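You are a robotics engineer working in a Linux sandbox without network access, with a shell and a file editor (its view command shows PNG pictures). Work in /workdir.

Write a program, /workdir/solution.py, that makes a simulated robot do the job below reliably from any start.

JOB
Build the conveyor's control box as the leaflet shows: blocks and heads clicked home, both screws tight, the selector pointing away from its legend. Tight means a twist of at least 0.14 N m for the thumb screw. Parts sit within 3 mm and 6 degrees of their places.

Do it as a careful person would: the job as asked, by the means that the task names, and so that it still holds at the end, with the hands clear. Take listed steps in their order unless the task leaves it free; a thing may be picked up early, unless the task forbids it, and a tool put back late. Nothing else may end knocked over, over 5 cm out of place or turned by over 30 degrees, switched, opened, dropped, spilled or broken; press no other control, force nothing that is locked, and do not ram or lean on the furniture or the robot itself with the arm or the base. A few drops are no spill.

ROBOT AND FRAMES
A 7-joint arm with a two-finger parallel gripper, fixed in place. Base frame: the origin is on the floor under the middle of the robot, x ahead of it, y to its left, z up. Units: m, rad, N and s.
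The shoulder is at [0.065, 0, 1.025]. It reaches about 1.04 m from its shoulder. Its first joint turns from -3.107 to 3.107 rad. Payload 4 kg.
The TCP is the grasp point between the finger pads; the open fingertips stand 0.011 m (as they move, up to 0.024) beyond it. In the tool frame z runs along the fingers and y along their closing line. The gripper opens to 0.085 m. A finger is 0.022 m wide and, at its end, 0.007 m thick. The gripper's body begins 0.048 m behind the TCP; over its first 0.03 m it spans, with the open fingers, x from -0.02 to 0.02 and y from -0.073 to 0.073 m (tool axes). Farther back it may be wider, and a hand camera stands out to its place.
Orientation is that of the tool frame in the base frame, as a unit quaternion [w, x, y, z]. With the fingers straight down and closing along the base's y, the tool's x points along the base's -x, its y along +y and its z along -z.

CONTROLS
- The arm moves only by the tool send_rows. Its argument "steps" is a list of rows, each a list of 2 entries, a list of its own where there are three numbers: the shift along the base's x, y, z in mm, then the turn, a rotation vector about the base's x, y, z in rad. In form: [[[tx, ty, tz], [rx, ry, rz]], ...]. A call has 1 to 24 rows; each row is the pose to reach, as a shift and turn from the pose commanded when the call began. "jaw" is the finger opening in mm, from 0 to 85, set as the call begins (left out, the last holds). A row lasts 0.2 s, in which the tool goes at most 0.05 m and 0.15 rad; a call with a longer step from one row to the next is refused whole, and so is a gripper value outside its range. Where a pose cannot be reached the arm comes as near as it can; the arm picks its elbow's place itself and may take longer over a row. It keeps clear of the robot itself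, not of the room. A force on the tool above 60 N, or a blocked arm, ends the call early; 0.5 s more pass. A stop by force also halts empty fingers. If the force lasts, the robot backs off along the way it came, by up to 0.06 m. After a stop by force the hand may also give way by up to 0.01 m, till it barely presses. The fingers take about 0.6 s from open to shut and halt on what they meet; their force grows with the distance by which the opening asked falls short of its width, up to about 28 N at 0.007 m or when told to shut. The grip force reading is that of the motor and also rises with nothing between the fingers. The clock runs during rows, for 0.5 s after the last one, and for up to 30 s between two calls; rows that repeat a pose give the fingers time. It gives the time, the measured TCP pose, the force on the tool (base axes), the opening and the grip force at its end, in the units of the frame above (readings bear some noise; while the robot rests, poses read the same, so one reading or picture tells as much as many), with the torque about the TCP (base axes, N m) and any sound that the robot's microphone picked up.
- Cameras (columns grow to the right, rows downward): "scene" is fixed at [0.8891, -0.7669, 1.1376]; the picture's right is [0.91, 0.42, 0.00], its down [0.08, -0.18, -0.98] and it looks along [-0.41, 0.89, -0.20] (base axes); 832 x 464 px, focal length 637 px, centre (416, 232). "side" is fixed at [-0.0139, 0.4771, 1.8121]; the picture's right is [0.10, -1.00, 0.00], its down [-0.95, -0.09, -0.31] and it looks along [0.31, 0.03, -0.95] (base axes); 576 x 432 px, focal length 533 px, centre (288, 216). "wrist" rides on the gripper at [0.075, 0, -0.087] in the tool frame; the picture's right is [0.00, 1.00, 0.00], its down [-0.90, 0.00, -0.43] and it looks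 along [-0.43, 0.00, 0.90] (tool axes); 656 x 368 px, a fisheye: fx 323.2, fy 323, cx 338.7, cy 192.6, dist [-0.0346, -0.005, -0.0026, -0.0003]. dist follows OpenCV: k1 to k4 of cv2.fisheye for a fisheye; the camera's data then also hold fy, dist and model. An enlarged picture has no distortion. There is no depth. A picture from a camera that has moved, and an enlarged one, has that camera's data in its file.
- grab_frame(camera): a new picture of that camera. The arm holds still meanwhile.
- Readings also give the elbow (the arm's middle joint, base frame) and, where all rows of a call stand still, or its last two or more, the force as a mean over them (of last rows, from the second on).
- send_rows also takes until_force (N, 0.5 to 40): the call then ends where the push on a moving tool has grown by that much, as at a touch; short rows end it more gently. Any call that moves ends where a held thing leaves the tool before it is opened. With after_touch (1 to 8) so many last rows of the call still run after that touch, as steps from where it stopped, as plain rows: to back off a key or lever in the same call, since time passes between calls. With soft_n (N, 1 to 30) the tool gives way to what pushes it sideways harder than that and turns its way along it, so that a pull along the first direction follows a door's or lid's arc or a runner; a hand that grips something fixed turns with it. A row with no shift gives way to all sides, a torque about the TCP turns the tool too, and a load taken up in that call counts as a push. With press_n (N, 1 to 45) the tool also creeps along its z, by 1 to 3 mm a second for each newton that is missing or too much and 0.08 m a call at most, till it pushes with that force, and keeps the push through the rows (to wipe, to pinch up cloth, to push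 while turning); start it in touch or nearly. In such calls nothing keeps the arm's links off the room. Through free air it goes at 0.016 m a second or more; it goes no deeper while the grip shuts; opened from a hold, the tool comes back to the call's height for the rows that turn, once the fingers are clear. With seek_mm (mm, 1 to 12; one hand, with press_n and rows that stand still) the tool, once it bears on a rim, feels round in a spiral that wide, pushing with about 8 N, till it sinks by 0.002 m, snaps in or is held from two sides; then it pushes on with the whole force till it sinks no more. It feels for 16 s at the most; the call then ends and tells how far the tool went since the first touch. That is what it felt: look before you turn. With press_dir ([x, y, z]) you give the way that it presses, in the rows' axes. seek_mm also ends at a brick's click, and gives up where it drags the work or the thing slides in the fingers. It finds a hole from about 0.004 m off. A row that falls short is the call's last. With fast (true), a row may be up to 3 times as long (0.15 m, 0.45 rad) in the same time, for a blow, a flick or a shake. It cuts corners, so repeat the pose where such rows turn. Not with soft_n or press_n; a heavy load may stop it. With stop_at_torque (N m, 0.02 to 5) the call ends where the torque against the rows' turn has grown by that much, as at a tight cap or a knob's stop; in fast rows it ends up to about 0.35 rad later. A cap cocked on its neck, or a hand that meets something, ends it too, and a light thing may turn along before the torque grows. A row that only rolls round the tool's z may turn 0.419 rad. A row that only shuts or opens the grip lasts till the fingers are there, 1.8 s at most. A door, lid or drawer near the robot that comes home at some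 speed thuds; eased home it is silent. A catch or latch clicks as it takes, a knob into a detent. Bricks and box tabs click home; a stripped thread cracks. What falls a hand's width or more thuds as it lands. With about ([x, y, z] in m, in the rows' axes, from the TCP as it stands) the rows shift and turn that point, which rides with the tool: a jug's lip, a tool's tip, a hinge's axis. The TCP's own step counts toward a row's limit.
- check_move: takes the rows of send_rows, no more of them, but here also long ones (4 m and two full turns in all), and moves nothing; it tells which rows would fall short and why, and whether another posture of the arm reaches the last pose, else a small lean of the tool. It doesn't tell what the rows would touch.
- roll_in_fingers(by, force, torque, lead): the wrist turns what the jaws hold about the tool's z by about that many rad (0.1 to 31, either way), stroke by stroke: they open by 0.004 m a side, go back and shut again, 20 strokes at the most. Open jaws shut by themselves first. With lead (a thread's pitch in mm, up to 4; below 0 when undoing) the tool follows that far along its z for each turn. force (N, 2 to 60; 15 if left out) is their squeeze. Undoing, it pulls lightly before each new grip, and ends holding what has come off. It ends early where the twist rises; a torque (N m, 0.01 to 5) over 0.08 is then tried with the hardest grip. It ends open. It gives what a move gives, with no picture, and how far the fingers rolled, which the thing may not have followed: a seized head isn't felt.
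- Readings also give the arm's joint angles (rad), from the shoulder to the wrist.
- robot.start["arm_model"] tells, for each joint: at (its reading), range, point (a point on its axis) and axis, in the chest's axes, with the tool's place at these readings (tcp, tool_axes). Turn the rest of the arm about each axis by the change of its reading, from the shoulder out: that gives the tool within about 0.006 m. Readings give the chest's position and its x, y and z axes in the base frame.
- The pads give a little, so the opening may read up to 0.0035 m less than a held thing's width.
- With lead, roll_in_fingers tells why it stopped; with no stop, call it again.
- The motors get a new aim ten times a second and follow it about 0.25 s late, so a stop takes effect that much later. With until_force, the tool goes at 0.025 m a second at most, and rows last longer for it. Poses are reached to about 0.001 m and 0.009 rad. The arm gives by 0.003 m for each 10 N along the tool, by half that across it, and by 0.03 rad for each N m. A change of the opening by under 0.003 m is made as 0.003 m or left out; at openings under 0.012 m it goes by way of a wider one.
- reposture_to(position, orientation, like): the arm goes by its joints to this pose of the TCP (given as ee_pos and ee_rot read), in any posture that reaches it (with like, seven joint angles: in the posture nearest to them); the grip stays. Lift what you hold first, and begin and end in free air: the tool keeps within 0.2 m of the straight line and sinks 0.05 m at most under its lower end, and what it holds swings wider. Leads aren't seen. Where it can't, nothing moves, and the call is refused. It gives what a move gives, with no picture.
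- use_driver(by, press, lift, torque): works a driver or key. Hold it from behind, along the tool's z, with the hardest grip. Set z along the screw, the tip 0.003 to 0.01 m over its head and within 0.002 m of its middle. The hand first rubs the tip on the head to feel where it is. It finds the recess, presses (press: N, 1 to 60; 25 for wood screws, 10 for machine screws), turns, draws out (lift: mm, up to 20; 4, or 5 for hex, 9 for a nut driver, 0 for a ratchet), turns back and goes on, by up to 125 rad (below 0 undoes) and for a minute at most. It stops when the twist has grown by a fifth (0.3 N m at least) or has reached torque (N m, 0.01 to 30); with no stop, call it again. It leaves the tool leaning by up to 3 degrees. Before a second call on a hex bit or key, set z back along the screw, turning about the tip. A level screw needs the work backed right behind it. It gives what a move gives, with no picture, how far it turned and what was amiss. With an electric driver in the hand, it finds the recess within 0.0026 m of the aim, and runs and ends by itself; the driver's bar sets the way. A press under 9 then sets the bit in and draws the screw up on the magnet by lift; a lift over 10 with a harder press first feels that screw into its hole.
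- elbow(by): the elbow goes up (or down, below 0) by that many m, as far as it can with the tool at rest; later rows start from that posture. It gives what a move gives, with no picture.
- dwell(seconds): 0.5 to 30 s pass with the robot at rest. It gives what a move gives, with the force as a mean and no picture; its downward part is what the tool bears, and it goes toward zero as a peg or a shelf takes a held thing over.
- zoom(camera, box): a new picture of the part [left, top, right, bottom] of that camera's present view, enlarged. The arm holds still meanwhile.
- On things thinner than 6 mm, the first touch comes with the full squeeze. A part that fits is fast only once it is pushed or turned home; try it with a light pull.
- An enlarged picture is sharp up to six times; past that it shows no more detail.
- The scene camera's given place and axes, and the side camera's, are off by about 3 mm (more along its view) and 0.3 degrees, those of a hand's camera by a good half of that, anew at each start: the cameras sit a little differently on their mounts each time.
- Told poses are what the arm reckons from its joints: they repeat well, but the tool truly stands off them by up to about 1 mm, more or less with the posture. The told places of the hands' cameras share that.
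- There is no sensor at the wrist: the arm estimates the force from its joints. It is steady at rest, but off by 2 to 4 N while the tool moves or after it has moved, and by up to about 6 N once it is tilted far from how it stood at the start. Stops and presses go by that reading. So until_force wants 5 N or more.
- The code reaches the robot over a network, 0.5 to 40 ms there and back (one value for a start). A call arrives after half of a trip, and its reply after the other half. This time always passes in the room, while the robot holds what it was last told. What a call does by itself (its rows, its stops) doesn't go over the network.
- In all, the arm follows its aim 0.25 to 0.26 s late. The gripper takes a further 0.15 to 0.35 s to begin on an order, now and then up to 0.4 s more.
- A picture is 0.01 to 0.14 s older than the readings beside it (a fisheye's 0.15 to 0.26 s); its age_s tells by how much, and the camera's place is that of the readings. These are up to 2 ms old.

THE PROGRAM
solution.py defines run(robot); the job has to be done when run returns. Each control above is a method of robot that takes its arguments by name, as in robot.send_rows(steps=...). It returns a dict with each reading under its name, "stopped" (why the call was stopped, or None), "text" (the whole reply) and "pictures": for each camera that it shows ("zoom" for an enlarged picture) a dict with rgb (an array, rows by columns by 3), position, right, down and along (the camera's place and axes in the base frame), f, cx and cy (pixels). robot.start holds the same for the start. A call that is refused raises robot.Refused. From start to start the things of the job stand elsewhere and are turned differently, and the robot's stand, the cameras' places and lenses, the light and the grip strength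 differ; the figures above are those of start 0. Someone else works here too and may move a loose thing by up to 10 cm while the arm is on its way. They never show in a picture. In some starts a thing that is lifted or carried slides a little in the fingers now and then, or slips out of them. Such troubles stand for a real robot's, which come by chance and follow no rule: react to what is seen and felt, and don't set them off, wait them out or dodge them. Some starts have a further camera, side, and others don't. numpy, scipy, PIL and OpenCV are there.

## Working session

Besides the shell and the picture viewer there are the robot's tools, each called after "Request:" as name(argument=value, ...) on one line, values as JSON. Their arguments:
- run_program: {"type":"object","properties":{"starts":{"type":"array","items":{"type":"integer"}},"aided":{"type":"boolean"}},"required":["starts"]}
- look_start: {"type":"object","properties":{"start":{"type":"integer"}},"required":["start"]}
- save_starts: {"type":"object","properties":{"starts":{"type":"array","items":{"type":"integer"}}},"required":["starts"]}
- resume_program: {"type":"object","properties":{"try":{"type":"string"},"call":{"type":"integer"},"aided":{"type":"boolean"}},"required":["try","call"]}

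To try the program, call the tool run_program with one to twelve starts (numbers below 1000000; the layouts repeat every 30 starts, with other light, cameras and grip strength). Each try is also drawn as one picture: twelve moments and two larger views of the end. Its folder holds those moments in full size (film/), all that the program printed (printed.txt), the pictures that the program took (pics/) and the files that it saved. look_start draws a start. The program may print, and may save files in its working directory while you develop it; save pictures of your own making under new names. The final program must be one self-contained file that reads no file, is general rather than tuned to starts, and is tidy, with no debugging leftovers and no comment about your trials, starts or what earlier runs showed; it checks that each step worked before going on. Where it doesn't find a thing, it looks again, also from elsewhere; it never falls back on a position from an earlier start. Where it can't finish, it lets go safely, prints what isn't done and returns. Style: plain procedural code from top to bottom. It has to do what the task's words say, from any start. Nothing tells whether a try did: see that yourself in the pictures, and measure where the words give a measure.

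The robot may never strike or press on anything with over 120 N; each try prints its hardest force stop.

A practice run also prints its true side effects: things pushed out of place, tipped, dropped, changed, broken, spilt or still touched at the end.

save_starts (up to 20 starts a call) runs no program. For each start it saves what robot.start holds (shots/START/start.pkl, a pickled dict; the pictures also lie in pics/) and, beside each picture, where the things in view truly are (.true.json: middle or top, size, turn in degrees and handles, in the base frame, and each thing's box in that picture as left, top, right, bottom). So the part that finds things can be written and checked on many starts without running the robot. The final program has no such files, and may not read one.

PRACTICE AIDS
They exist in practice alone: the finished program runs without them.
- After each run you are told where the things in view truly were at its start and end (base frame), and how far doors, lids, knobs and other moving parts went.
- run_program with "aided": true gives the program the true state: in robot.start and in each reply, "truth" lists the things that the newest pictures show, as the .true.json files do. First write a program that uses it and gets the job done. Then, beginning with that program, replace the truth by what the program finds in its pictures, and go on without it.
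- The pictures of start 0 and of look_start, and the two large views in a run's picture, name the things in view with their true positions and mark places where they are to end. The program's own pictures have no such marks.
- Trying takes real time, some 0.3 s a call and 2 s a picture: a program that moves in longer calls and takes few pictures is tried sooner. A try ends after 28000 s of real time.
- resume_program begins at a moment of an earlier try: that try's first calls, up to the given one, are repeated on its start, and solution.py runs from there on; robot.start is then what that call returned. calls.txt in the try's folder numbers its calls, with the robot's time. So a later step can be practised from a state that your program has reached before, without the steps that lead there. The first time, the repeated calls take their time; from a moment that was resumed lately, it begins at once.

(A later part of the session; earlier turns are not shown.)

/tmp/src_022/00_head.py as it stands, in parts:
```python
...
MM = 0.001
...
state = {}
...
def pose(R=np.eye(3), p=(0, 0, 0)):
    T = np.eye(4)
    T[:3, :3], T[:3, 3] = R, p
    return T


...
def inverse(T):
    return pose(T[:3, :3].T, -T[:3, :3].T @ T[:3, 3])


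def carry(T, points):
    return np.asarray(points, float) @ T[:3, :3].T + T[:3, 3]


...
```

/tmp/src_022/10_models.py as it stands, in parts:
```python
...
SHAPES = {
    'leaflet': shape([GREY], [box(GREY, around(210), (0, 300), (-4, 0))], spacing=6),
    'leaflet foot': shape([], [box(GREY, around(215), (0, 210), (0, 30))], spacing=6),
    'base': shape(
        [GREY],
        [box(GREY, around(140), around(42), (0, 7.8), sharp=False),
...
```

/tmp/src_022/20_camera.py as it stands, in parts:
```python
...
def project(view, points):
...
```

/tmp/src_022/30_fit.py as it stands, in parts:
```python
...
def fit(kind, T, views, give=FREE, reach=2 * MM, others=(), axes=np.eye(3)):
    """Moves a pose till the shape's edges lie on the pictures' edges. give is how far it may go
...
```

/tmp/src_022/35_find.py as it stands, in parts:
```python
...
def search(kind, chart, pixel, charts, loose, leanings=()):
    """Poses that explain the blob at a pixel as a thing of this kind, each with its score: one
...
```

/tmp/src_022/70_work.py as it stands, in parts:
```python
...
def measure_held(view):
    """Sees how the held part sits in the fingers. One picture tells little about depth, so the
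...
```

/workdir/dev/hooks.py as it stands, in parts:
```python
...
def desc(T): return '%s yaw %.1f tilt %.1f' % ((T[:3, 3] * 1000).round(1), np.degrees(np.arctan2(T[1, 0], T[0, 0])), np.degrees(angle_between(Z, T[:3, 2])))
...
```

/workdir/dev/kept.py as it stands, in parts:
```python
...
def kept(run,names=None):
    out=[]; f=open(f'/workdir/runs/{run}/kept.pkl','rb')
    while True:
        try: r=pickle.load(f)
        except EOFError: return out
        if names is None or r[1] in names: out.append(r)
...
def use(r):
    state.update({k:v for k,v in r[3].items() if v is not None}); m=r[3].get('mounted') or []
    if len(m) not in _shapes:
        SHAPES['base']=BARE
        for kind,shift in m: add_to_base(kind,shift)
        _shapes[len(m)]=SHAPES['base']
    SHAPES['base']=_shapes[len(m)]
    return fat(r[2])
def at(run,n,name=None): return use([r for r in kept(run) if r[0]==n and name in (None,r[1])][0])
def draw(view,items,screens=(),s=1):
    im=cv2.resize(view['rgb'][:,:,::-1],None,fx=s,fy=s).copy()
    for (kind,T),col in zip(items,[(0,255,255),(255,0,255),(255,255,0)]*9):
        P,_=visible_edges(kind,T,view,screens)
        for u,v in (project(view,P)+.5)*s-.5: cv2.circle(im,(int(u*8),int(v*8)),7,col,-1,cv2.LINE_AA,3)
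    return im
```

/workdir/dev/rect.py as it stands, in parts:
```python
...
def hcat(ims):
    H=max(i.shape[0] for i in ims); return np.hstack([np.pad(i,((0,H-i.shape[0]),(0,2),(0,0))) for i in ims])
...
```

```bash
cd /workdir; echo "seeks: $(grep -c "pressed {'seek" runs/022_*/log.txt | cut -d: -f2 | tr '\n' ' ')"; for r in runs/022_*; do grep -B4 "MISHAP" $r/log.txt | grep -v "identify\|seated\|^--\|searched\|^[0-9]* base\|elbow\|   >" | cut -c1-110 | sed "s/  */ /g; s/^/${r:14} /"; done; grep -h "   > " runs/022_*/log.txt | cut -d' ' -f2- | sed 's/row [0-9]*//' | cut -c1-70 | sort | uniq -c | sort -rn | head
```

```text
seeks: 0 2 5 0 0 0 0 0 3 0 0 2 
21 496 plan 0.53 width 33/47 lean 0.0 roll 0.39 False
21 498 before grip [ 0.6 -1.43 -0. ] 0.55
21 498 MISHAP the selector head has been moved
22 170 plan 0.2 width 36/50 lean 0.0 roll 0.33 False
22 172 before grip [-0.14 -0.11 0. ] 0.88
22 175 gripped 36.0 37.1 [-0.7, -0.5, 0.3] [0.09 0.15 0.25]
22 177 MISHAP stopped in row 5: the held thing left the tool; the commanded pose is now the measured one
22 550 plan 0.33 width 38/52 lean 0.07 roll 0.23 False
22 552 before grip [ 0.12 0.01 -0. ] 0.86
22 558 gripped 38.1 36.4 [-1.0, -1.6, 0.7] [ 0.03 -0.09 0.32]
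22 560 MISHAP stopped in row 5: the held thing left the tool; the commanded pose is now the measured one
27 400 before grip [ 0.35 0.02 -0. ] 0.86
27 406 table touch [-0.37 -0.27] [-1.3, 1.1, 1.1] True 8
27 407 gripped 47.3 39.9 [0.2, 1.6, 3.6] [ 0.41 0.73 -0.54]
27 409 MISHAP stopped in row 15: the held thing left the tool; the commanded pose is now the measured one
29 394 plan 1.04 width 47/61 lean 0.0 roll -1.01 False
29 396 before grip [-0.08 -0.97 0. ] 0.1
29 396 MISHAP the green plate has been moved
36 50 plan 0.17 width 36/50 lean 0.0 roll -0.21 False
36 52 before grip [ 0.55 0.47 -0. ] 0.81
36 58 gripped 35.8 40.0 [1.4, 0.8, 1.2] [-0.08 -0.23 0.38]
36 60 MISHAP stopped in row 6: the held thing left the tool; the commanded pose is now the measured one
45 416 plan 1.33 width 40/54 lean 0.16 roll -0.9 [ 62.8 575.5 740.4] yaw 119.0 tilt 0.0
45 418 before grip [-0.34 -0.08 0. ] 0.89
45 426 table touch [-0.71 -0.48] [1.2, 0.0, 0.9] True 8
45 427 gripped 0.0 31.1 [2.5, 0.8, 3.0] [ 0.68 0.75 -0.04]
45 427 MISHAP the white plate is not in the fingers
45 475 before grip [0.12 0.97 0. ] 0.87
45 480 table touch [-0.5 -0.59] [1.2, -0.7, 1.8] True 8
45 481 gripped 46.8 39.9 [0.6, 1.0, 4.1] [-0.07 0.77 0.55]
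45 482 MISHAP stopped in row 5: the held thing left the tool; the commanded pose is now the measured one
46 246 gland 21.416666666666664 -21.0
46 246 plan 0.11 width 60/74 lean 0.0 roll -1.23 False
46 248 before grip [-0.17 -0.88 -0. ] 0.12
46 248 MISHAP the cover has been moved
50 271 plan 0.18 width 18/32 lean 0.0 roll -0.07 False
50 274 before grip [0.14 0.13 0. ] 0.77
50 278 gripped 0.0 27.1 [1.1, -2.3, 0.5] [-0.15 0.23 0.29]
50 278 MISHAP the screw is not in the fingers
53 393 plan 0.97 width 47/61 lean 0.0 roll -0.47 False
53 395 before grip [-0.02 0.38 0. ] 0.87
53 400 table touch [2.55 2.73] [0.5, 0.2, 2.4] True 8
53 401 gripped 0.0 27.1 [-0.6, 0.2, 2.4] [-1.73 0.14 1.26]
53 401 MISHAP the green plate is not in the fingers
58 272 plan 0.18 width 18/32 lean 0.0 roll 0.13 False
58 274 before grip [ 0.09 -0.26 -0. ] 0.81
58 279 gripped 0.0 24.2 [1.6, 0.1, 0.0] [-0.05 -0.17 0.2 ]
58 279 MISHAP the screw is not in the fingers
     24    > [] the twist at the wrist rose to the torque asked for
      5    > [] stopped in : the held thing left the tool; the commanded pose 
      1    > ['heard: snap'] stopped in : it sank and bears again, or is held 
      1    > ['heard: pop'] 
```

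```bash
cd /workdir; python3 - <<'E'
import glob,re,numpy as np,collections
c=collections.defaultdict(list)
for f in sorted(glob.glob('runs/022_*/log.txt')):
    kind=None
    for l in open(f):
        m=re.search(r'==== step \d+ (.*) real',l)
        if m: kind=m.group(1).split()[-1]
        if "pressed {'seek" in l: print(f[14:-8],kind,re.sub(r'\s+',' ',l)[:80])
        if 'table touch' in l: c['tt'].append(re.sub(r'\s+',' ',l).split('touch')[1].split(']')[0].split()[-1].strip('[')[:4]+('' if 'True' in l else '!')+('p' if l.strip().endswith('3') else ''))
        if 'rolled' in l: c['roll'].append(re.search(r'rolled\D*([\d.]+)',l.split('rolled',1)[1]).group(1)+('' if 'rose to' in l else '!'))
        if 'seen at' in l and kind=='screw': c['screw'].append(l.split(']')[0].split()[-1]+'/'+l.split()[-1])
for k,v in c.items(): print(k,*v)
E
```

```text
21 head 547 pressed {'seek_mm': 2} [2.47 0.5 4.54] [1.4, -2.0, 8.2] 0 
21 head 554 pressed {'seek_mm': 2} [2.46 0.35 5.09] [0.4, 0.2, 8.3] 0 
22 head 586 pressed {'seek_mm': 2} [ 1.96 -0.63 5.03] [2.9, 0.0, 5.9] 0 
22 head 596 pressed {'seek_mm': 2} [ 1.65 -0.22 4.86] [2.7, -4.0, 8.4] 0 
22 head 606 pressed {'seek_mm': 2} [ 1.23 -0.54 3.7 ] [2.3, -4.8, 6.6] 0 
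22 head 638 pressed {'seek_mm': 2} [1.19 0.18 5.17] [-0.6, -3.8, 8.3] 0 
22 head 647 pressed {'seek_mm': 2} [1. 1.16 4.76] [-1.3, 0.0, 7.7] 0 
46 head 610 pressed {'seek_mm': 2} [0.44 1.14 4.29] [2.6, -1.0, 7.4] 0 
46 head 619 pressed {'seek_mm': 2} [0.21 1.58 4.42] [1.8, -0.8, 7.0] 0 
46 head 629 pressed {'seek_mm': 2} [-0.04 -0.09 0.29] [-0.9, -0.8, 0.1] 1 
58 block 95 pressed {'seek_mm': 2} [ 3.27 3.4 -2.4 ] [0.5, -4.1, 9.6] 0 
58 block 107 pressed {'seek_mm': 2} [ 0.59 0.53 -1.96] [0.4, -1.0, 8.1] 0 
screw 0.7/0.78 1.1/0.74 0.7/0.82 0.7/0.71 0.9/0.81 0.2/0.64 -0.2/0.77 -0.2/0.75 -0.3/0.7 -0./0.68 -0.5/0.72 0.1/0.66 1.4/0.77 0.4/0.7 1./0.8 0.5/0.43 0.3/0.79 -0.9/0.76 1.1/0.76 0.8/0.53 -0.6/0.69 0.3/0.71 -0.5/0.7 0.8/0.37 0.3/0.69 0.2/0.76 0.7/0.78 1.1/0.75 0.3/0.76 0.9/0.71 0.8/0.79 1.1/0.68 -0.5/0.7 0.1/0.42 -0.1/0.59 0.9/0.62 -0.2/0.53 -0.3/0.52 0./0.81 0.7/0.52 0.5/0.76 0.2/0.68 0.3/0.81 0.2/0.67 0.2/0.68 -0.2/0.67 -0.1/0.77 0.6/0.7
roll 4.974 4.887 4.869 4.8 4.608 4.8 4.782 4.8 4.608 4.782 5.061 4.8 4.887 5.061 5.498 5.061 5.061 4.712 4.974 4.8 4.8 4.782 5.149 5.044
tt -0.6 -0.3 -0.4 -0.4 -1.9 1.5!p -1.9 -1.9 -0.4 -0.4 -0.3 -0.5 -0.7 -0.4 -0.2 -0.4 -0.4 -0.3 -0.4 -0.3 15.2!p -0.5 -0.5 -0.3 -0.0 -0.0 -0.4 -0.4 -0.5 -0.6 -0.4 -0.7 -0.7 -0.6 -0.2 -0.2 5.28!p -0.1 2.73 -0.5 -0.3 3.38!p -0.7 -0.4 -0.0 -0.9!p -0.2
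```

```bash
cd /workdir; p(){ awk -v a=$2 -v b=$3 '$1>=a && $1<=b' runs/022_start$1/log.txt | grep -v "seated\|elbow\|survey\|plan \|before grip" | sed 's/  */ /g' | cut -c1-${4:-105}; echo; }; p 22 560 662; p 21 535 565; p 58 85 112
```

```text
560 > [] stopped in row 5: the held thing left the tool; the commanded pose is now the measured one
560 MISHAP stopped in row 5: the held thing left the tool; the commanded pose is now the measured one
569 identify base [531.7 55.2 740.2] yaw -90.1 tilt 0.0 0.59
573 identify mushroom head [ 702.9 -337.9 740.4] yaw 14.9 tilt 0.0 0.84
579 gripped 38.1 36.6 [-0.3, -0.6, 0.9] [0.01 0.03 0.23]
582 in hand [0.3 0.4 0.1] [0. 0.5 0. ] 0.81 0.81
582 base [-1.96 1.01] -0.11 0.57 17
584 touch [-0.04 -1.03 7.33] [1.5, -1.4, -2.1]
585 pressed {} [ 1.96 -0.43 4.93] [-4.0, -1.0, 23.1] 0
586 pressed {'seek_mm': 2} [ 1.96 -0.63 5.03] [2.9, 0.0, 5.9] 0
589 in hand [-0.4 0. -0. ] [-0.1 -1.6 -0. ] 0.82 0.82
589 base [-0.16 -0. ] 0.08 0.54 17
594 touch [-0.05 -0.72 8.06] [0.3, 0.3, -1.6]
595 pressed {} [ 1.85 -0.12 4.66] [-3.7, -1.6, 23.3] 0
596 pressed {'seek_mm': 2} [ 1.65 -0.22 4.86] [2.7, -4.0, 8.4] 0
599 in hand [-0.6 -0. -0.1] [-0.2 -2.4 -0. ] 0.82 0.82
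599 base [-0.1 -0.16] 0.0 0.58 2
601 in hand [-0.1 0.1 -0. ] [-0.1 0.1 -0. ] 0.83 0.83
601 base [ 0.01 -0.22] -0.01 0.57 2
604 touch [-0.27 -1.04 10. ] [-0.3, -1.0, 1.2]
605 pressed {} [ 1.63 -0.54 3.6 ] [-5.6, -2.6, 24.5] 0
606 pressed {'seek_mm': 2} [ 1.23 -0.54 3.7 ] [2.3, -4.8, 6.6] 0
609 in hand [-0.2 -0.2 -0.1] [-0.1 -2. -0. ] 0.84 0.84
611 touch [0.06 0.01 0.22] [1.7, -0.3, 1.2]
619 identify mushroom head [ 624.5 -164.8 741.6] yaw 89.9 tilt 0.0 0.75
630 gripped 37.5 36.5 [-0.5, -0.9, 1.1] [ 0.13 -0.3 -0.36]
634 in hand [1.3 0.4 0.1] [-0. 0.3 0. ] 0.79 0.79
634 base [0.13 0.46] 0.03 0.54 17
636 touch [ 0.19 -0.52 10.07] [1.1, -2.0, 0.1]
637 pressed {} [1.29 0.18 4.77] [-5.6, -1.6, 25.3] 0
638 pressed {'seek_mm': 2} [1.19 0.18 5.17] [-0.6, -3.8, 8.3] 0
641 in hand [-0.7 -0.1 0.1] [-0.1 -2.8 0. ] 0.79 0.79
641 base [-0.24 0.03] -0.02 0.53 17
643 in hand [-0.3 0.2 0. ] [-0.1 -0. -0. ] 0.8 0.8
643 base [ 1.76 -0.22] 0.04 0.55 17
645 touch [-0.3 0.66 7.26] [1.7, -1.1, -2.5]
646 pressed {} [1.2 1.06 4.36] [-6.4, 0.3, 22.8] 0
647 pressed {'seek_mm': 2} [1. 1.16 4.76] [-1.3, 0.0, 7.7] 0
650 in hand [-0.4 -0.2 -0. ] [-0.1 -2.3 0. ] 0.82 0.82
650 base [-0.22 0.03] 0.05 0.57 2
652 in hand [0.1 0.6 0. ] [-0.1 -0.1 -0. ] 0.8 0.8
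652 base [-0.03 -0.02] -0.37 0.54 17
656 touch [ 0.13 -0.17 9.33] [1.4, -0.7, 0.8]
657 pressed {} [ 0.03 -0.17 0.43] [-6.8, -0.1, 24.4] 1
661 ==== step 16 end real 3170 s cpu 442 s clock 1603.5

537 gripped 38.0 29.7 [-0.6, 0.2, 3.0] [ 0.29 -0.19 0.3 ]
540 in hand [ 0.7 -0.2 -0.2] [0. 0.1 0. ] 0.8 0.8
540 base [0.23 0.01] -0.11 0.62 2
545 touch [0.27 0.2 9.54] [-0.7, 0.4, 0.6]
546 pressed {} [2.77 0.4 4.34] [-3.4, 0.1, 23.1] 0
547 pressed {'seek_mm': 2} [2.47 0.5 4.54] [1.4, -2.0, 8.2] 0
550 in hand [-0.3 0.1 -0.2] [0.1 0.2 0. ] 0.81 0.81
550 base [0.14 0.01] 0.01 0.63 2
552 touch [0.26 0.05 7.89] [-0.7, 0.3, -3.0]
553 pressed {} [2.76 0.25 4.89] [-4.7, -0.1, 23.8] 0
554 pressed {'seek_mm': 2} [2.46 0.35 5.09] [0.4, 0.2, 8.3] 0
557 in hand [ 0.3 -0. -0.2] [-0. 0. 0.] 0.79 0.79
557 base [-0.07 0.17] 0.05 0.63 2
559 touch [-0.11 -0.1 9.67] [-0.2, 1.1, 1.7]
560 pressed {} [1.69 0.2 1.17] [-5.1, 0.2, 22.8] 1
564 ==== step 16 end real 2621 s cpu 327 s clock 1317.4

86 in hand [ 1. -0.4 0. ] [-0. -2.4 0. ] 0.58 0.58
86 base [-0.05 -0.04] 0.01 0.78 2
88 in hand [0. 0.4 4.5] [-0. 17.5 0. ] 0.58 0.54
88 base [0.16 0.22] -0.04 0.76 2
90 in hand [-1.2 -0.2 -0.6] [ 0. -6.6 -0. ] 0.64 0.53
90 base [ 0.19 -0.25] 0.04 0.7 2
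93 touch [-0.23 0.6 3.6 ] [2.9, 0.0, 0.5]
94 > ['heard: pop'] 
94 pressed {} [ 3.37 3.5 -2.1 ] [2.3, 0.1, 19.4] 0
95 pressed {'seek_mm': 2} [ 3.27 3.4 -2.4 ] [0.5, -4.1, 9.6] 0
98 in hand [-0.9 -0.1 -0.4] [ 0. -8.3 0. ] 0.6 0.48
98 base [-0.36 0.06] 0.01 0.66 2
100 in hand [-0.9 0.1 -0. ] [-0. -1.3 0. ] 0.61 0.61
100 base [ 0.01 -0.1 ] 0.04 0.75 2
105 touch [ 0.49 0.63 -1.86] [1.0, -0.7, 3.9]
106 pressed {} [ 0.69 0.73 -2.46] [-3.7, -5.9, 24.1] 0
107 pressed {'seek_mm': 2} [ 0.59 0.53 -1.96] [0.4, -1.0, 8.1] 0
110 in hand [-0.7 -0.4 -0. ] [ 0.1 -2. 0. ] 0.64 0.64
110 base [-0.08 0.07] -0.04 0.76 2
```

```bash
cd /workdir; q(){ awk -v a=$2 -v b=$3 '$1>=a && $1<=b' runs/022_start$1/log.txt | grep "identify\|searched\|MISHAP\|find:" | grep -v "identify base" | sed 's/  */ /g' | cut -c1-115; echo; }; q 50 268 330; q 58 268 330; q 53 390 440; q 45 410 470
```

```text
271 identify screw [506.2 296.2 740.6] yaw -120.3 tilt 0.0 0.85
278 MISHAP the screw is not in the fingers
291 identify screw [506.2 296.6 741.1] yaw -120.7 tilt 0.0 0.06
291 searched [('screw', '[506.2 296.6 741.1] yaw -120.7 tilt 0.0', 0.0, -230)]
291 find: the screw is not where it was
321 identify screw [405.1 107.7 739.8] yaw -157.8 tilt 0.0 0.84

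272 identify screw [450.5 334.9 740.7] yaw -11.8 tilt 0.0 0.8
279 MISHAP the screw is not in the fingers
292 identify screw [450.6 334.7 741.1] yaw -11.8 tilt 0.0 0.02
292 searched [('screw', '[491. 361.6 767.6] yaw -94.7 tilt 153.6', 0.39, 104), ('screw', '[450.6 334.7 741.1] yaw -
296 identify screw [490.6 361.8 769.5] yaw -95.2 tilt 156.5 0.29
296 searched [('screw', '[475.6 359.1 749.7] yaw 28.4 tilt 88.4', 0.56, 250), ('screw', '[475.6 359.1 749.8] yaw 11
317 identify screw [497. 319.4 749.9] yaw 109.2 tilt 89.0 0.58
317 searched [('screw', '[497. 319.3 750. ] yaw -168.5 tilt 89.5', 0.59, 257), ('screw', '[497. 319.4 749.9] yaw 10

393 identify green plate [465.7 283.9 740.2] yaw -171.6 tilt 0.0 0.8
401 MISHAP the green plate is not in the fingers
414 identify green plate [465. 292.3 746. ] yaw -171.9 tilt 180.0 0.12
414 searched [('green plate', '[457.9 322. 740.5] yaw -161.6 tilt 0.0', 0.89, 1106), ('green plate', '[457.9 322. 7
418 identify green plate [457.9 322.2 740.3] yaw -161.6 tilt 0.0 0.81

416 identify white plate [213.1 734.8 750.6] yaw 118.6 tilt 8.9 0.38
416 searched [('white plate', '[215.5 733.4 740.4] yaw 119.0 tilt 0.0', 0.86, 1139), ('white plate', '[215.5 733.4 
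427 MISHAP the white plate is not in the fingers
442 identify white plate [224.2 738.6 746.2] yaw 118.6 tilt 180.0 0.03
442 searched [('white plate', '[224.2 738.6 746.2] yaw 118.6 tilt 180.0', 0.0, -922)]
442 find: the white plate is not where it was
```

```bash
cd /workdir; python3 - <<'E'
import glob,re,numpy as np,collections
def vec(s): return [np.array(list(map(float,x.replace(',',' ').split()))) for x in re.findall(r'\[([^\]]*)\]',s)]
for f in sorted(glob.glob('runs/022_*/log.txt')):
    kind=None; row=[]; base=None
    for l in open(f):
        m=re.search(r'==== step \d+ (.*) real',l)
        if m: kind=m.group(1)
        if 'calibrated' in l: base=vec(l)[0]; u=base[:2]-(60,0); r=np.linalg.norm(u); u/=r
        if re.match(r'\d+ touch',l): t=vec(l)[0]
        if 'pressed {}' in l and 'head' in kind:
            p,F=vec(l); row.append('%s %.1f>%.1f d%.1f F%.0f/%.0f%s'%(kind[0],t[2],p[2],(p-t)[:2]@u,F[:2]@u,F[2],'' if l.strip().endswith('1') else ' JAM'))
    print(f[14:-8],'r%.0f'%r,' | '.join(row))
E
grep -n "press_n" runs/022_start22/trace.txt | tail -9 | cut -c1-60,120-330 | sed 's/  */ /g' | head -3
```

```text
12 r459 b 8.0>0.7 d0.3 F-8/26 | s 7.1>0.1 d0.1 F-10/25 | m 9.9>1.1 d0.6 F-8/24
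21 r476 b 5.6>0.4 d0.4 F-9/24 | s 7.3>1.4 d0.2 F-7/23 | m 9.5>4.3 d2.5 F-3/23 JAM | m 7.9>4.9 d2.5 F-5/24 JAM | m 9.7>1.2 d1.8 F-5/23
22 r475 b 8.7>1.3 d0.4 F-6/24 | s 9.6>0.8 d-0.2 F-5/25 | m 7.3>4.9 d2.1 F-4/23 JAM | m 8.1>4.7 d2.0 F-4/23 JAM | m 10.0>3.6 d1.9 F-6/24 JAM | m 10.1>4.8 d1.2 F-6/25 JAM | m 7.3>4.4 d1.5 F-6/23 JAM | m 9.3>0.4 d-0.1 F-7/24
24 r457 b 5.8>0.9 d-0.2 F-6/24 | s 10.4>3.4 d0.2 F-6/24 | m 9.7>0.8 d-0.2 F-7/25
27 r485 b 6.5>0.8 d-0.1 F-6/24 | s 7.5>0.8 d0.3 F-7/24 | m 7.6>0.9 d0.2 F-7/24
29 r486 b 8.2>0.5 d-0.2 F-8/24 | s 6.5>0.8 d0.0 F-6/23 | m 7.4>0.5 d0.4 F-6/25
36 r541 b 5.9>0.4 d-0.0 F-6/23 | s 9.6>0.7 d-0.1 F-7/24 | m 8.4>0.6 d0.1 F-10/24
45 r439 b 6.2>0.8 d0.3 F-3/24 | s 9.6>1.2 d0.3 F-5/25 | m 10.1>1.2 d0.3 F-7/24
46 r575 b 6.8>0.6 d0.4 F-9/24 | s 8.3>0.9 d0.2 F-10/24 | m 8.9>3.9 d1.4 F-9/24 JAM | m 7.5>3.9 d2.3 F-8/24 JAM | m 9.0>1.7 d1.2 F-7/20 JAM
50 r413 b 7.3>0.0 d0.3 F-10/23 | s 7.7>0.7 d0.1 F-8/26 | m 8.8>0.9 d-0.2 F-8/23
53 r473 b 8.0>0.7 d0.0 F-6/23 | s 7.2>0.2 d0.5 F-7/23 | m 9.4>0.0 d0.0 F-5/24
58 r534 b 8.7>0.9 d0.1 F-8/25 | s 7.9>-0.4 d0.3 F-5/23 | m 8.9>1.2 d0.7 F-3/23
595:595 send_rows 8 {'press_dir': [0, 0, -1], 'press_n': 24}, 0.557, -0.185, 1.801, 0.126, 0.693, 0.136] [] None
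596:596 send_rows 8 {'press_dir': [0, 0, -1], 'press_n': 24,0381 [-0.129, 0.553, -0.187, 1.808, 0.119, 0.682, 0.157] [] None
605:605 send_rows 8 {'press_dir': [0, 0, -1], 'press_n': 24}, 0.539, -0.19, 1.848, 0.105, 0.623, 0.166] [] None
```

```bash
cd /workdir; grep -n "^ *58[3-6]" runs/022_start22/calls.txt | cut -c1-140; cat > /tmp/mini.py <<'E'
import numpy as np
K,N=%s,%s
def run(robot):
    p=np.array(robot.start['ee_pos']); u=(p-(0.06,0,0))*(1,1,0); u/=np.linalg.norm(u)
    d=-K*u+(0,0,-1); d/=np.linalg.norm(d)
    r=robot.send_rows(steps=[[[0,0,0],[0,0,0]]]*8,press_dir=d.tolist(),press_n=N)
    print(K,N,((np.array(r['ee_pos'])-p)*1000).round(1),r['ft_force'],'snap' in r['text'].split('heard')[-1] and 'heard' in r['text'])
E
python3 -c "open('solution.py','w').write(open('/tmp/mini.py').read()%(0.15,24))"
```

```text
583:583 1374.3 s send_rows
584:584 1376.2 s send_rows
585:585 1378.3 s send_rows
586:586 1395.0 s send_rows
```

Request:
resume_program(try="022_start22", call=584)

```text
start 22: the program ran to its end; ended at 1378 s after 1 calls; force stops 0; side effects: stop head is still touched; picture: runs/023_start22/film.png
truly, at the start (base frame, m): control box base middle [0.531, 0.057, 0.771], turned -90.0 degrees; control box cover middle [0.643, -0.124, 0.769], turned 80.0 degrees; green legend plate middle [0.419, 0.132, 0.742], turned 36.0 degrees; white legend plate middle [0.414, 0.448, 0.742], turned 91.0 degrees; yellow legend plate middle [0.618, 0.169, 0.742], turned -178.0 degrees; green contact block middle [0.513, 0.46, 0.756], turned -137.0 degrees; lamp block middle [0.41, 0.36, 0.756], turned -172.0 degrees; green contact block middle [0.347, 0.139, 0.756], turned 141.0 degrees; green contact block middle [0.357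, -0.028, 0.756], turned 143.0 degrees; red contact block middle [0.484, -0.116, 0.756], turned 48.0 degrees; red contact block middle [0.53, 0.327, 0.756], turned -126.0 degrees; terminal block middle [0.372, 0.284, 0.754], turned 151.0 degrees; thumb screw middle [0.407, -0.082, 0.754], turned 59.0 degrees; thumb screw middle [0.558, -0.158, 0.754], turned 121.0 degrees; green button head middle [0.416, -0.314, 0.754], turned 30.0 degrees; selector head middle [0.501, -0.485, 0.761], turned -55.0 degrees
truly, at the end (base frame, m): control box base middle [0.531, 0.056, 0.771], turned -90.0 degrees; control box cover middle [0.531, 0.045, 0.781], turned -90.0 degrees; green legend plate middle [0.526, 0.104, 0.808], turned -90.0 degrees; white legend plate middle [0.525, 0.056, 0.808], turned -90.0 degrees; yellow legend plate middle [0.526, 0.008, 0.808], turned -90.0 degrees; green contact block middle [0.531, 0.067, 0.769], turned -90.0 degrees; lamp block middle [0.531, 0.093, 0.769], turned -89.0 degrees; green contact block middle [0.531, 0.115, 0.769], turned -90.0 degrees; red contact block middle [0.531, 0.019, 0.769], turned 90.0 degrees; red contact block middle [0.531, -0.003, 0.769], turned 90.0 degrees; terminal block middle [0.531, -0.024, 0.766], turned 90.0 degrees; thumb screw middle [0.531, 0.153, 0.807], turned 53.0 degrees; thumb screw middle [0.531, -0.041, 0.807], turned 112.0 degrees; green button head middle [0.531, 0.104, 0.811], turned 61.0 degrees; selector head middle [0.531, 0.056, 0.818], turned -91.0 degrees; red mushroom head middle [0.531, 0.008, 0.82], turned 148.0 degrees
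0.15 24 [-0.8  0.2 -6.8] [-3.6, -3.3, 23.4] True
```

```bash
cd /workdir; export OPENBLAS_NUM_THREADS=1; cat > /tmp/d1.py <<'E'
exec(open('/workdir/dev/kept.py').read())
ims=[]
for run,n in (('58',86),('58',88),('58',110)):
    view,held,base=at('022_start'+run,n,'held'); kind=held['kind']; state['held']=held; T0=view['tool']@held['H']; measure_held(view); F=view['tool']@held['H']; m=SHAPES[kind]['middle']
    u,v=np.int32(project(view,carry(F,m))); view['rgb']=np.uint8(255*(view['rgb']/255.)**0.7)
    im=draw(view,[(kind,F)],s=1.6); u,v=int(u*1.6),int(v*1.6)
    ims.append(im[max(0,v-190):v+190,max(0,u-230):u+230])
cv2.imwrite('/tmp/a.png',hcat(ims))
E
python3 /tmp/d1.py; for r in runs/022_*; do awk '/==== step/{k=$5" "$6} /in hand/{print k, $0}' $r/log.txt | sed 's/[][]/ /g' | awk -v r=${r:14} '($1=="lamp" || $NF<0.62 || $(NF-1)!=$NF){print r,$1,$3,$6,$7,$8,"tip",$10,$12,$13}' ; done | grep -v "^58 lamp" | tr '\n' ';'
```

```text
in hand [ 1.  -0.4  0. ] [-0.  -2.4  0. ] 0.58 0.58
in hand [-0.  -0.3 -0. ] [ 0.   0.2 -0. ] 0.55 0.55
in hand [-0.6 -0.4 -0. ] [ 0.1 -2.   0. ] 0.64 0.64
12 lamp 83 0. -0.6 0. tip -0. 0.66 0.66;21 lamp 80 0.7 0.4 0. tip 1.2 0.72 0.72;22 lamp 83 -0.6 0.9 0. tip 1.5 0.67 0.67;22 green 130 -0.2 0.7 2.7 tip -1.8 0.7 0.57;22 cover 253 -0.3 0.9 2.2 tip 0.2 0.66 0.48;24 lamp 84 -1.3 0.4 0. tip 2.9 0.64 0.64;24 lamp 86 -0.1 0. 0. tip -0.6 0.65 0.65;27 lamp 80 -0.1 -0.5 0. tip -0.1 0.75 0.75;27 red 153 -0.3 -0.2 3.8 tip -0.4 0.85 0.6;29 lamp 77 -0.9 -0.5 0. tip 0.3 0.73 0.73;36 lamp 100 0.2 -0.8 0. tip -0.7 0.59 0.59;45 lamp 92 0. 0.7 0. tip -0.4 0.62 0.62;46 lamp 84 -0.4 0.7 0. tip 0.3 0.7 0.7;50 lamp 89 -0.8 0.5 0. tip 1.2 0.75 0.75;53 lamp 86 -0.6 0.6 -0. tip 2.2 0.74 0.74;53 green 108 -0.3 0.5 3.2 tip -1. 0.74 0.6;53 green 110 -0.9 0.4 1.6 tip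 0.8 0.84 0.71;53 yellow 484 1.4 0.3 2.5 tip 10.4 0.64 0.54;58 red 180 0.6 -1.2 0. tip -1.6 0.59 0.59;58 red 205 -0.3 -0.2 4.4 tip -1.1 0.77 0.57;58 screw 329 -2.8 -0.8 0.8 tip -11.2 0.61 0.46;58 selector 621 0.8 -0.2 6.8 tip 1.4 0.67 0.44;
```

View /tmp/a.png

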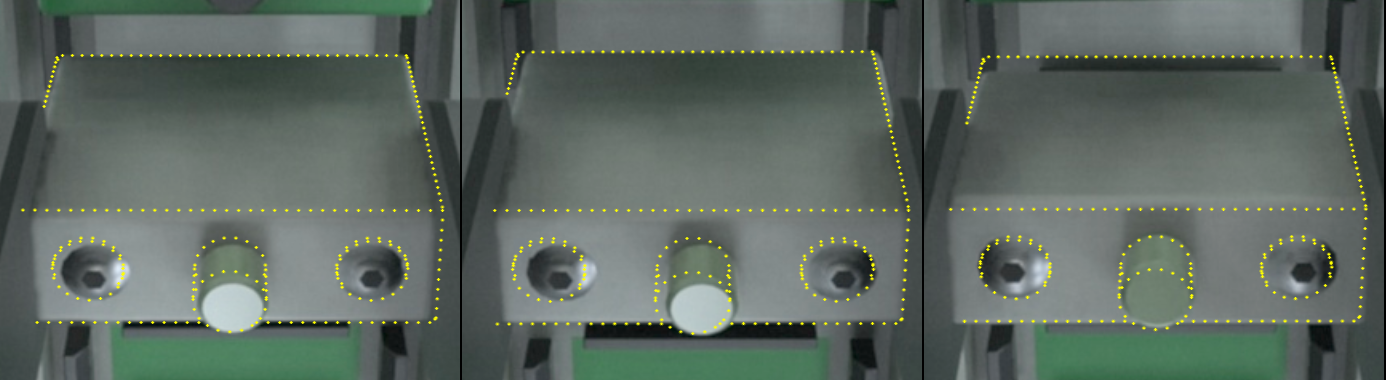

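```bash
cd /workdir; grep -n "heard" runs/022_start58/trace.txt | awk '{print $1}' | cut -d: -f1 | tr '\n' ' '; echo; grep -l "heard: pop" runs/*/trace.txt; grep -h -o "heard: [a-z ,]*" runs/0{18,19,20,22}_*/trace.txt | sort | uniq -c; ls runs/022_start58; awk '$1>=110 && $1<=140' runs/022_start58/log.txt | grep -v "seated\|elbow\|plan \|before grip" | sed 's/  */ /g' | cut -c1-100; cat > /tmp/d1.py <<'E'
exec(open('/workdir/dev/kept.py').read())
ims=[]
rs=kept('022_start58',['held'])
for n in (90,98,150,205):
    r=[r for r in rs if r[0]>=n][0]; view,held,base=use(r); F=base['T']@pose(p=(-0.059,0,0.0125))
    G,s=fit('green block',F,[view],np.array([.3*MM,.3*MM,5*MM,.1,.1,.1]),1.5*MM,[(SHAPES[held['kind']]['solids'],view['tool']@held['H'])]); print(r[0],desc(inverse(base['T'])@G),round(s,2))
    ims.append(cv2.resize(draw(view,[('green block',F)]),None,fx=.52,fy=.52,interpolation=cv2.INTER_AREA))
cv2.imwrite('/tmp/a.png',hcat(ims))
E
python3 /tmp/d1.py
```

```text
65 94 114 137 159 186 213 233 598 629 650 
runs/022_start58/trace.txt
      1 heard: pop
    412 heard: snap
      2 heard: thud
calls.txt
checkpoints.pkl
film
film.png
kept.pkl
log.txt
pics
printed.txt
solution.py
trace.txt
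110 in hand [-0.7 -0.4 -0. ] [ 0.1 -2. 0. ] 0.64 0.64
110 base [-0.08 0.07] -0.04 0.76 2
113 touch [-0.49 0.38 -1.64] [1.0, 0.4, 3.1]
114 pressed {} [-0.29 0.58 -3.24] [-4.1, -6.3, 23.1] 1
118 ==== step 2 green block real 1035 s cpu 175 s clock 331.1
122 identify green block [173.4 356.4 740.9] yaw 131.2 tilt 0.0 0.87
128 gripped 36.0 30.2 [1.1, -0.3, 1.2] [-0.28 -0.21 0.22]
131 in hand [-1.1 0.2 -0. ] [ 0. -0.6 -0. ] 0.75 0.75
131 base [-0.21 0.06] 0.01 0.76 2
136 touch [ 0.07 -0.24 1.13] [1.5, -1.9, -1.1]
137 pressed {} [ 0.27 -0.24 -0.17] [-2.6, -8.5, 23.3] 1
90 [-59.07   0.07  12.69] yaw 0.72 tilt 0.7 0.72
98 [-58.28  -0.37  12.45] yaw 0.08 tilt 2.8 0.71
156 [-59.    0.   12.5] yaw -0.00 tilt 0.0 0.0
205 [-59.    0.   12.5] yaw -0.00 tilt 0.0 0.0
```

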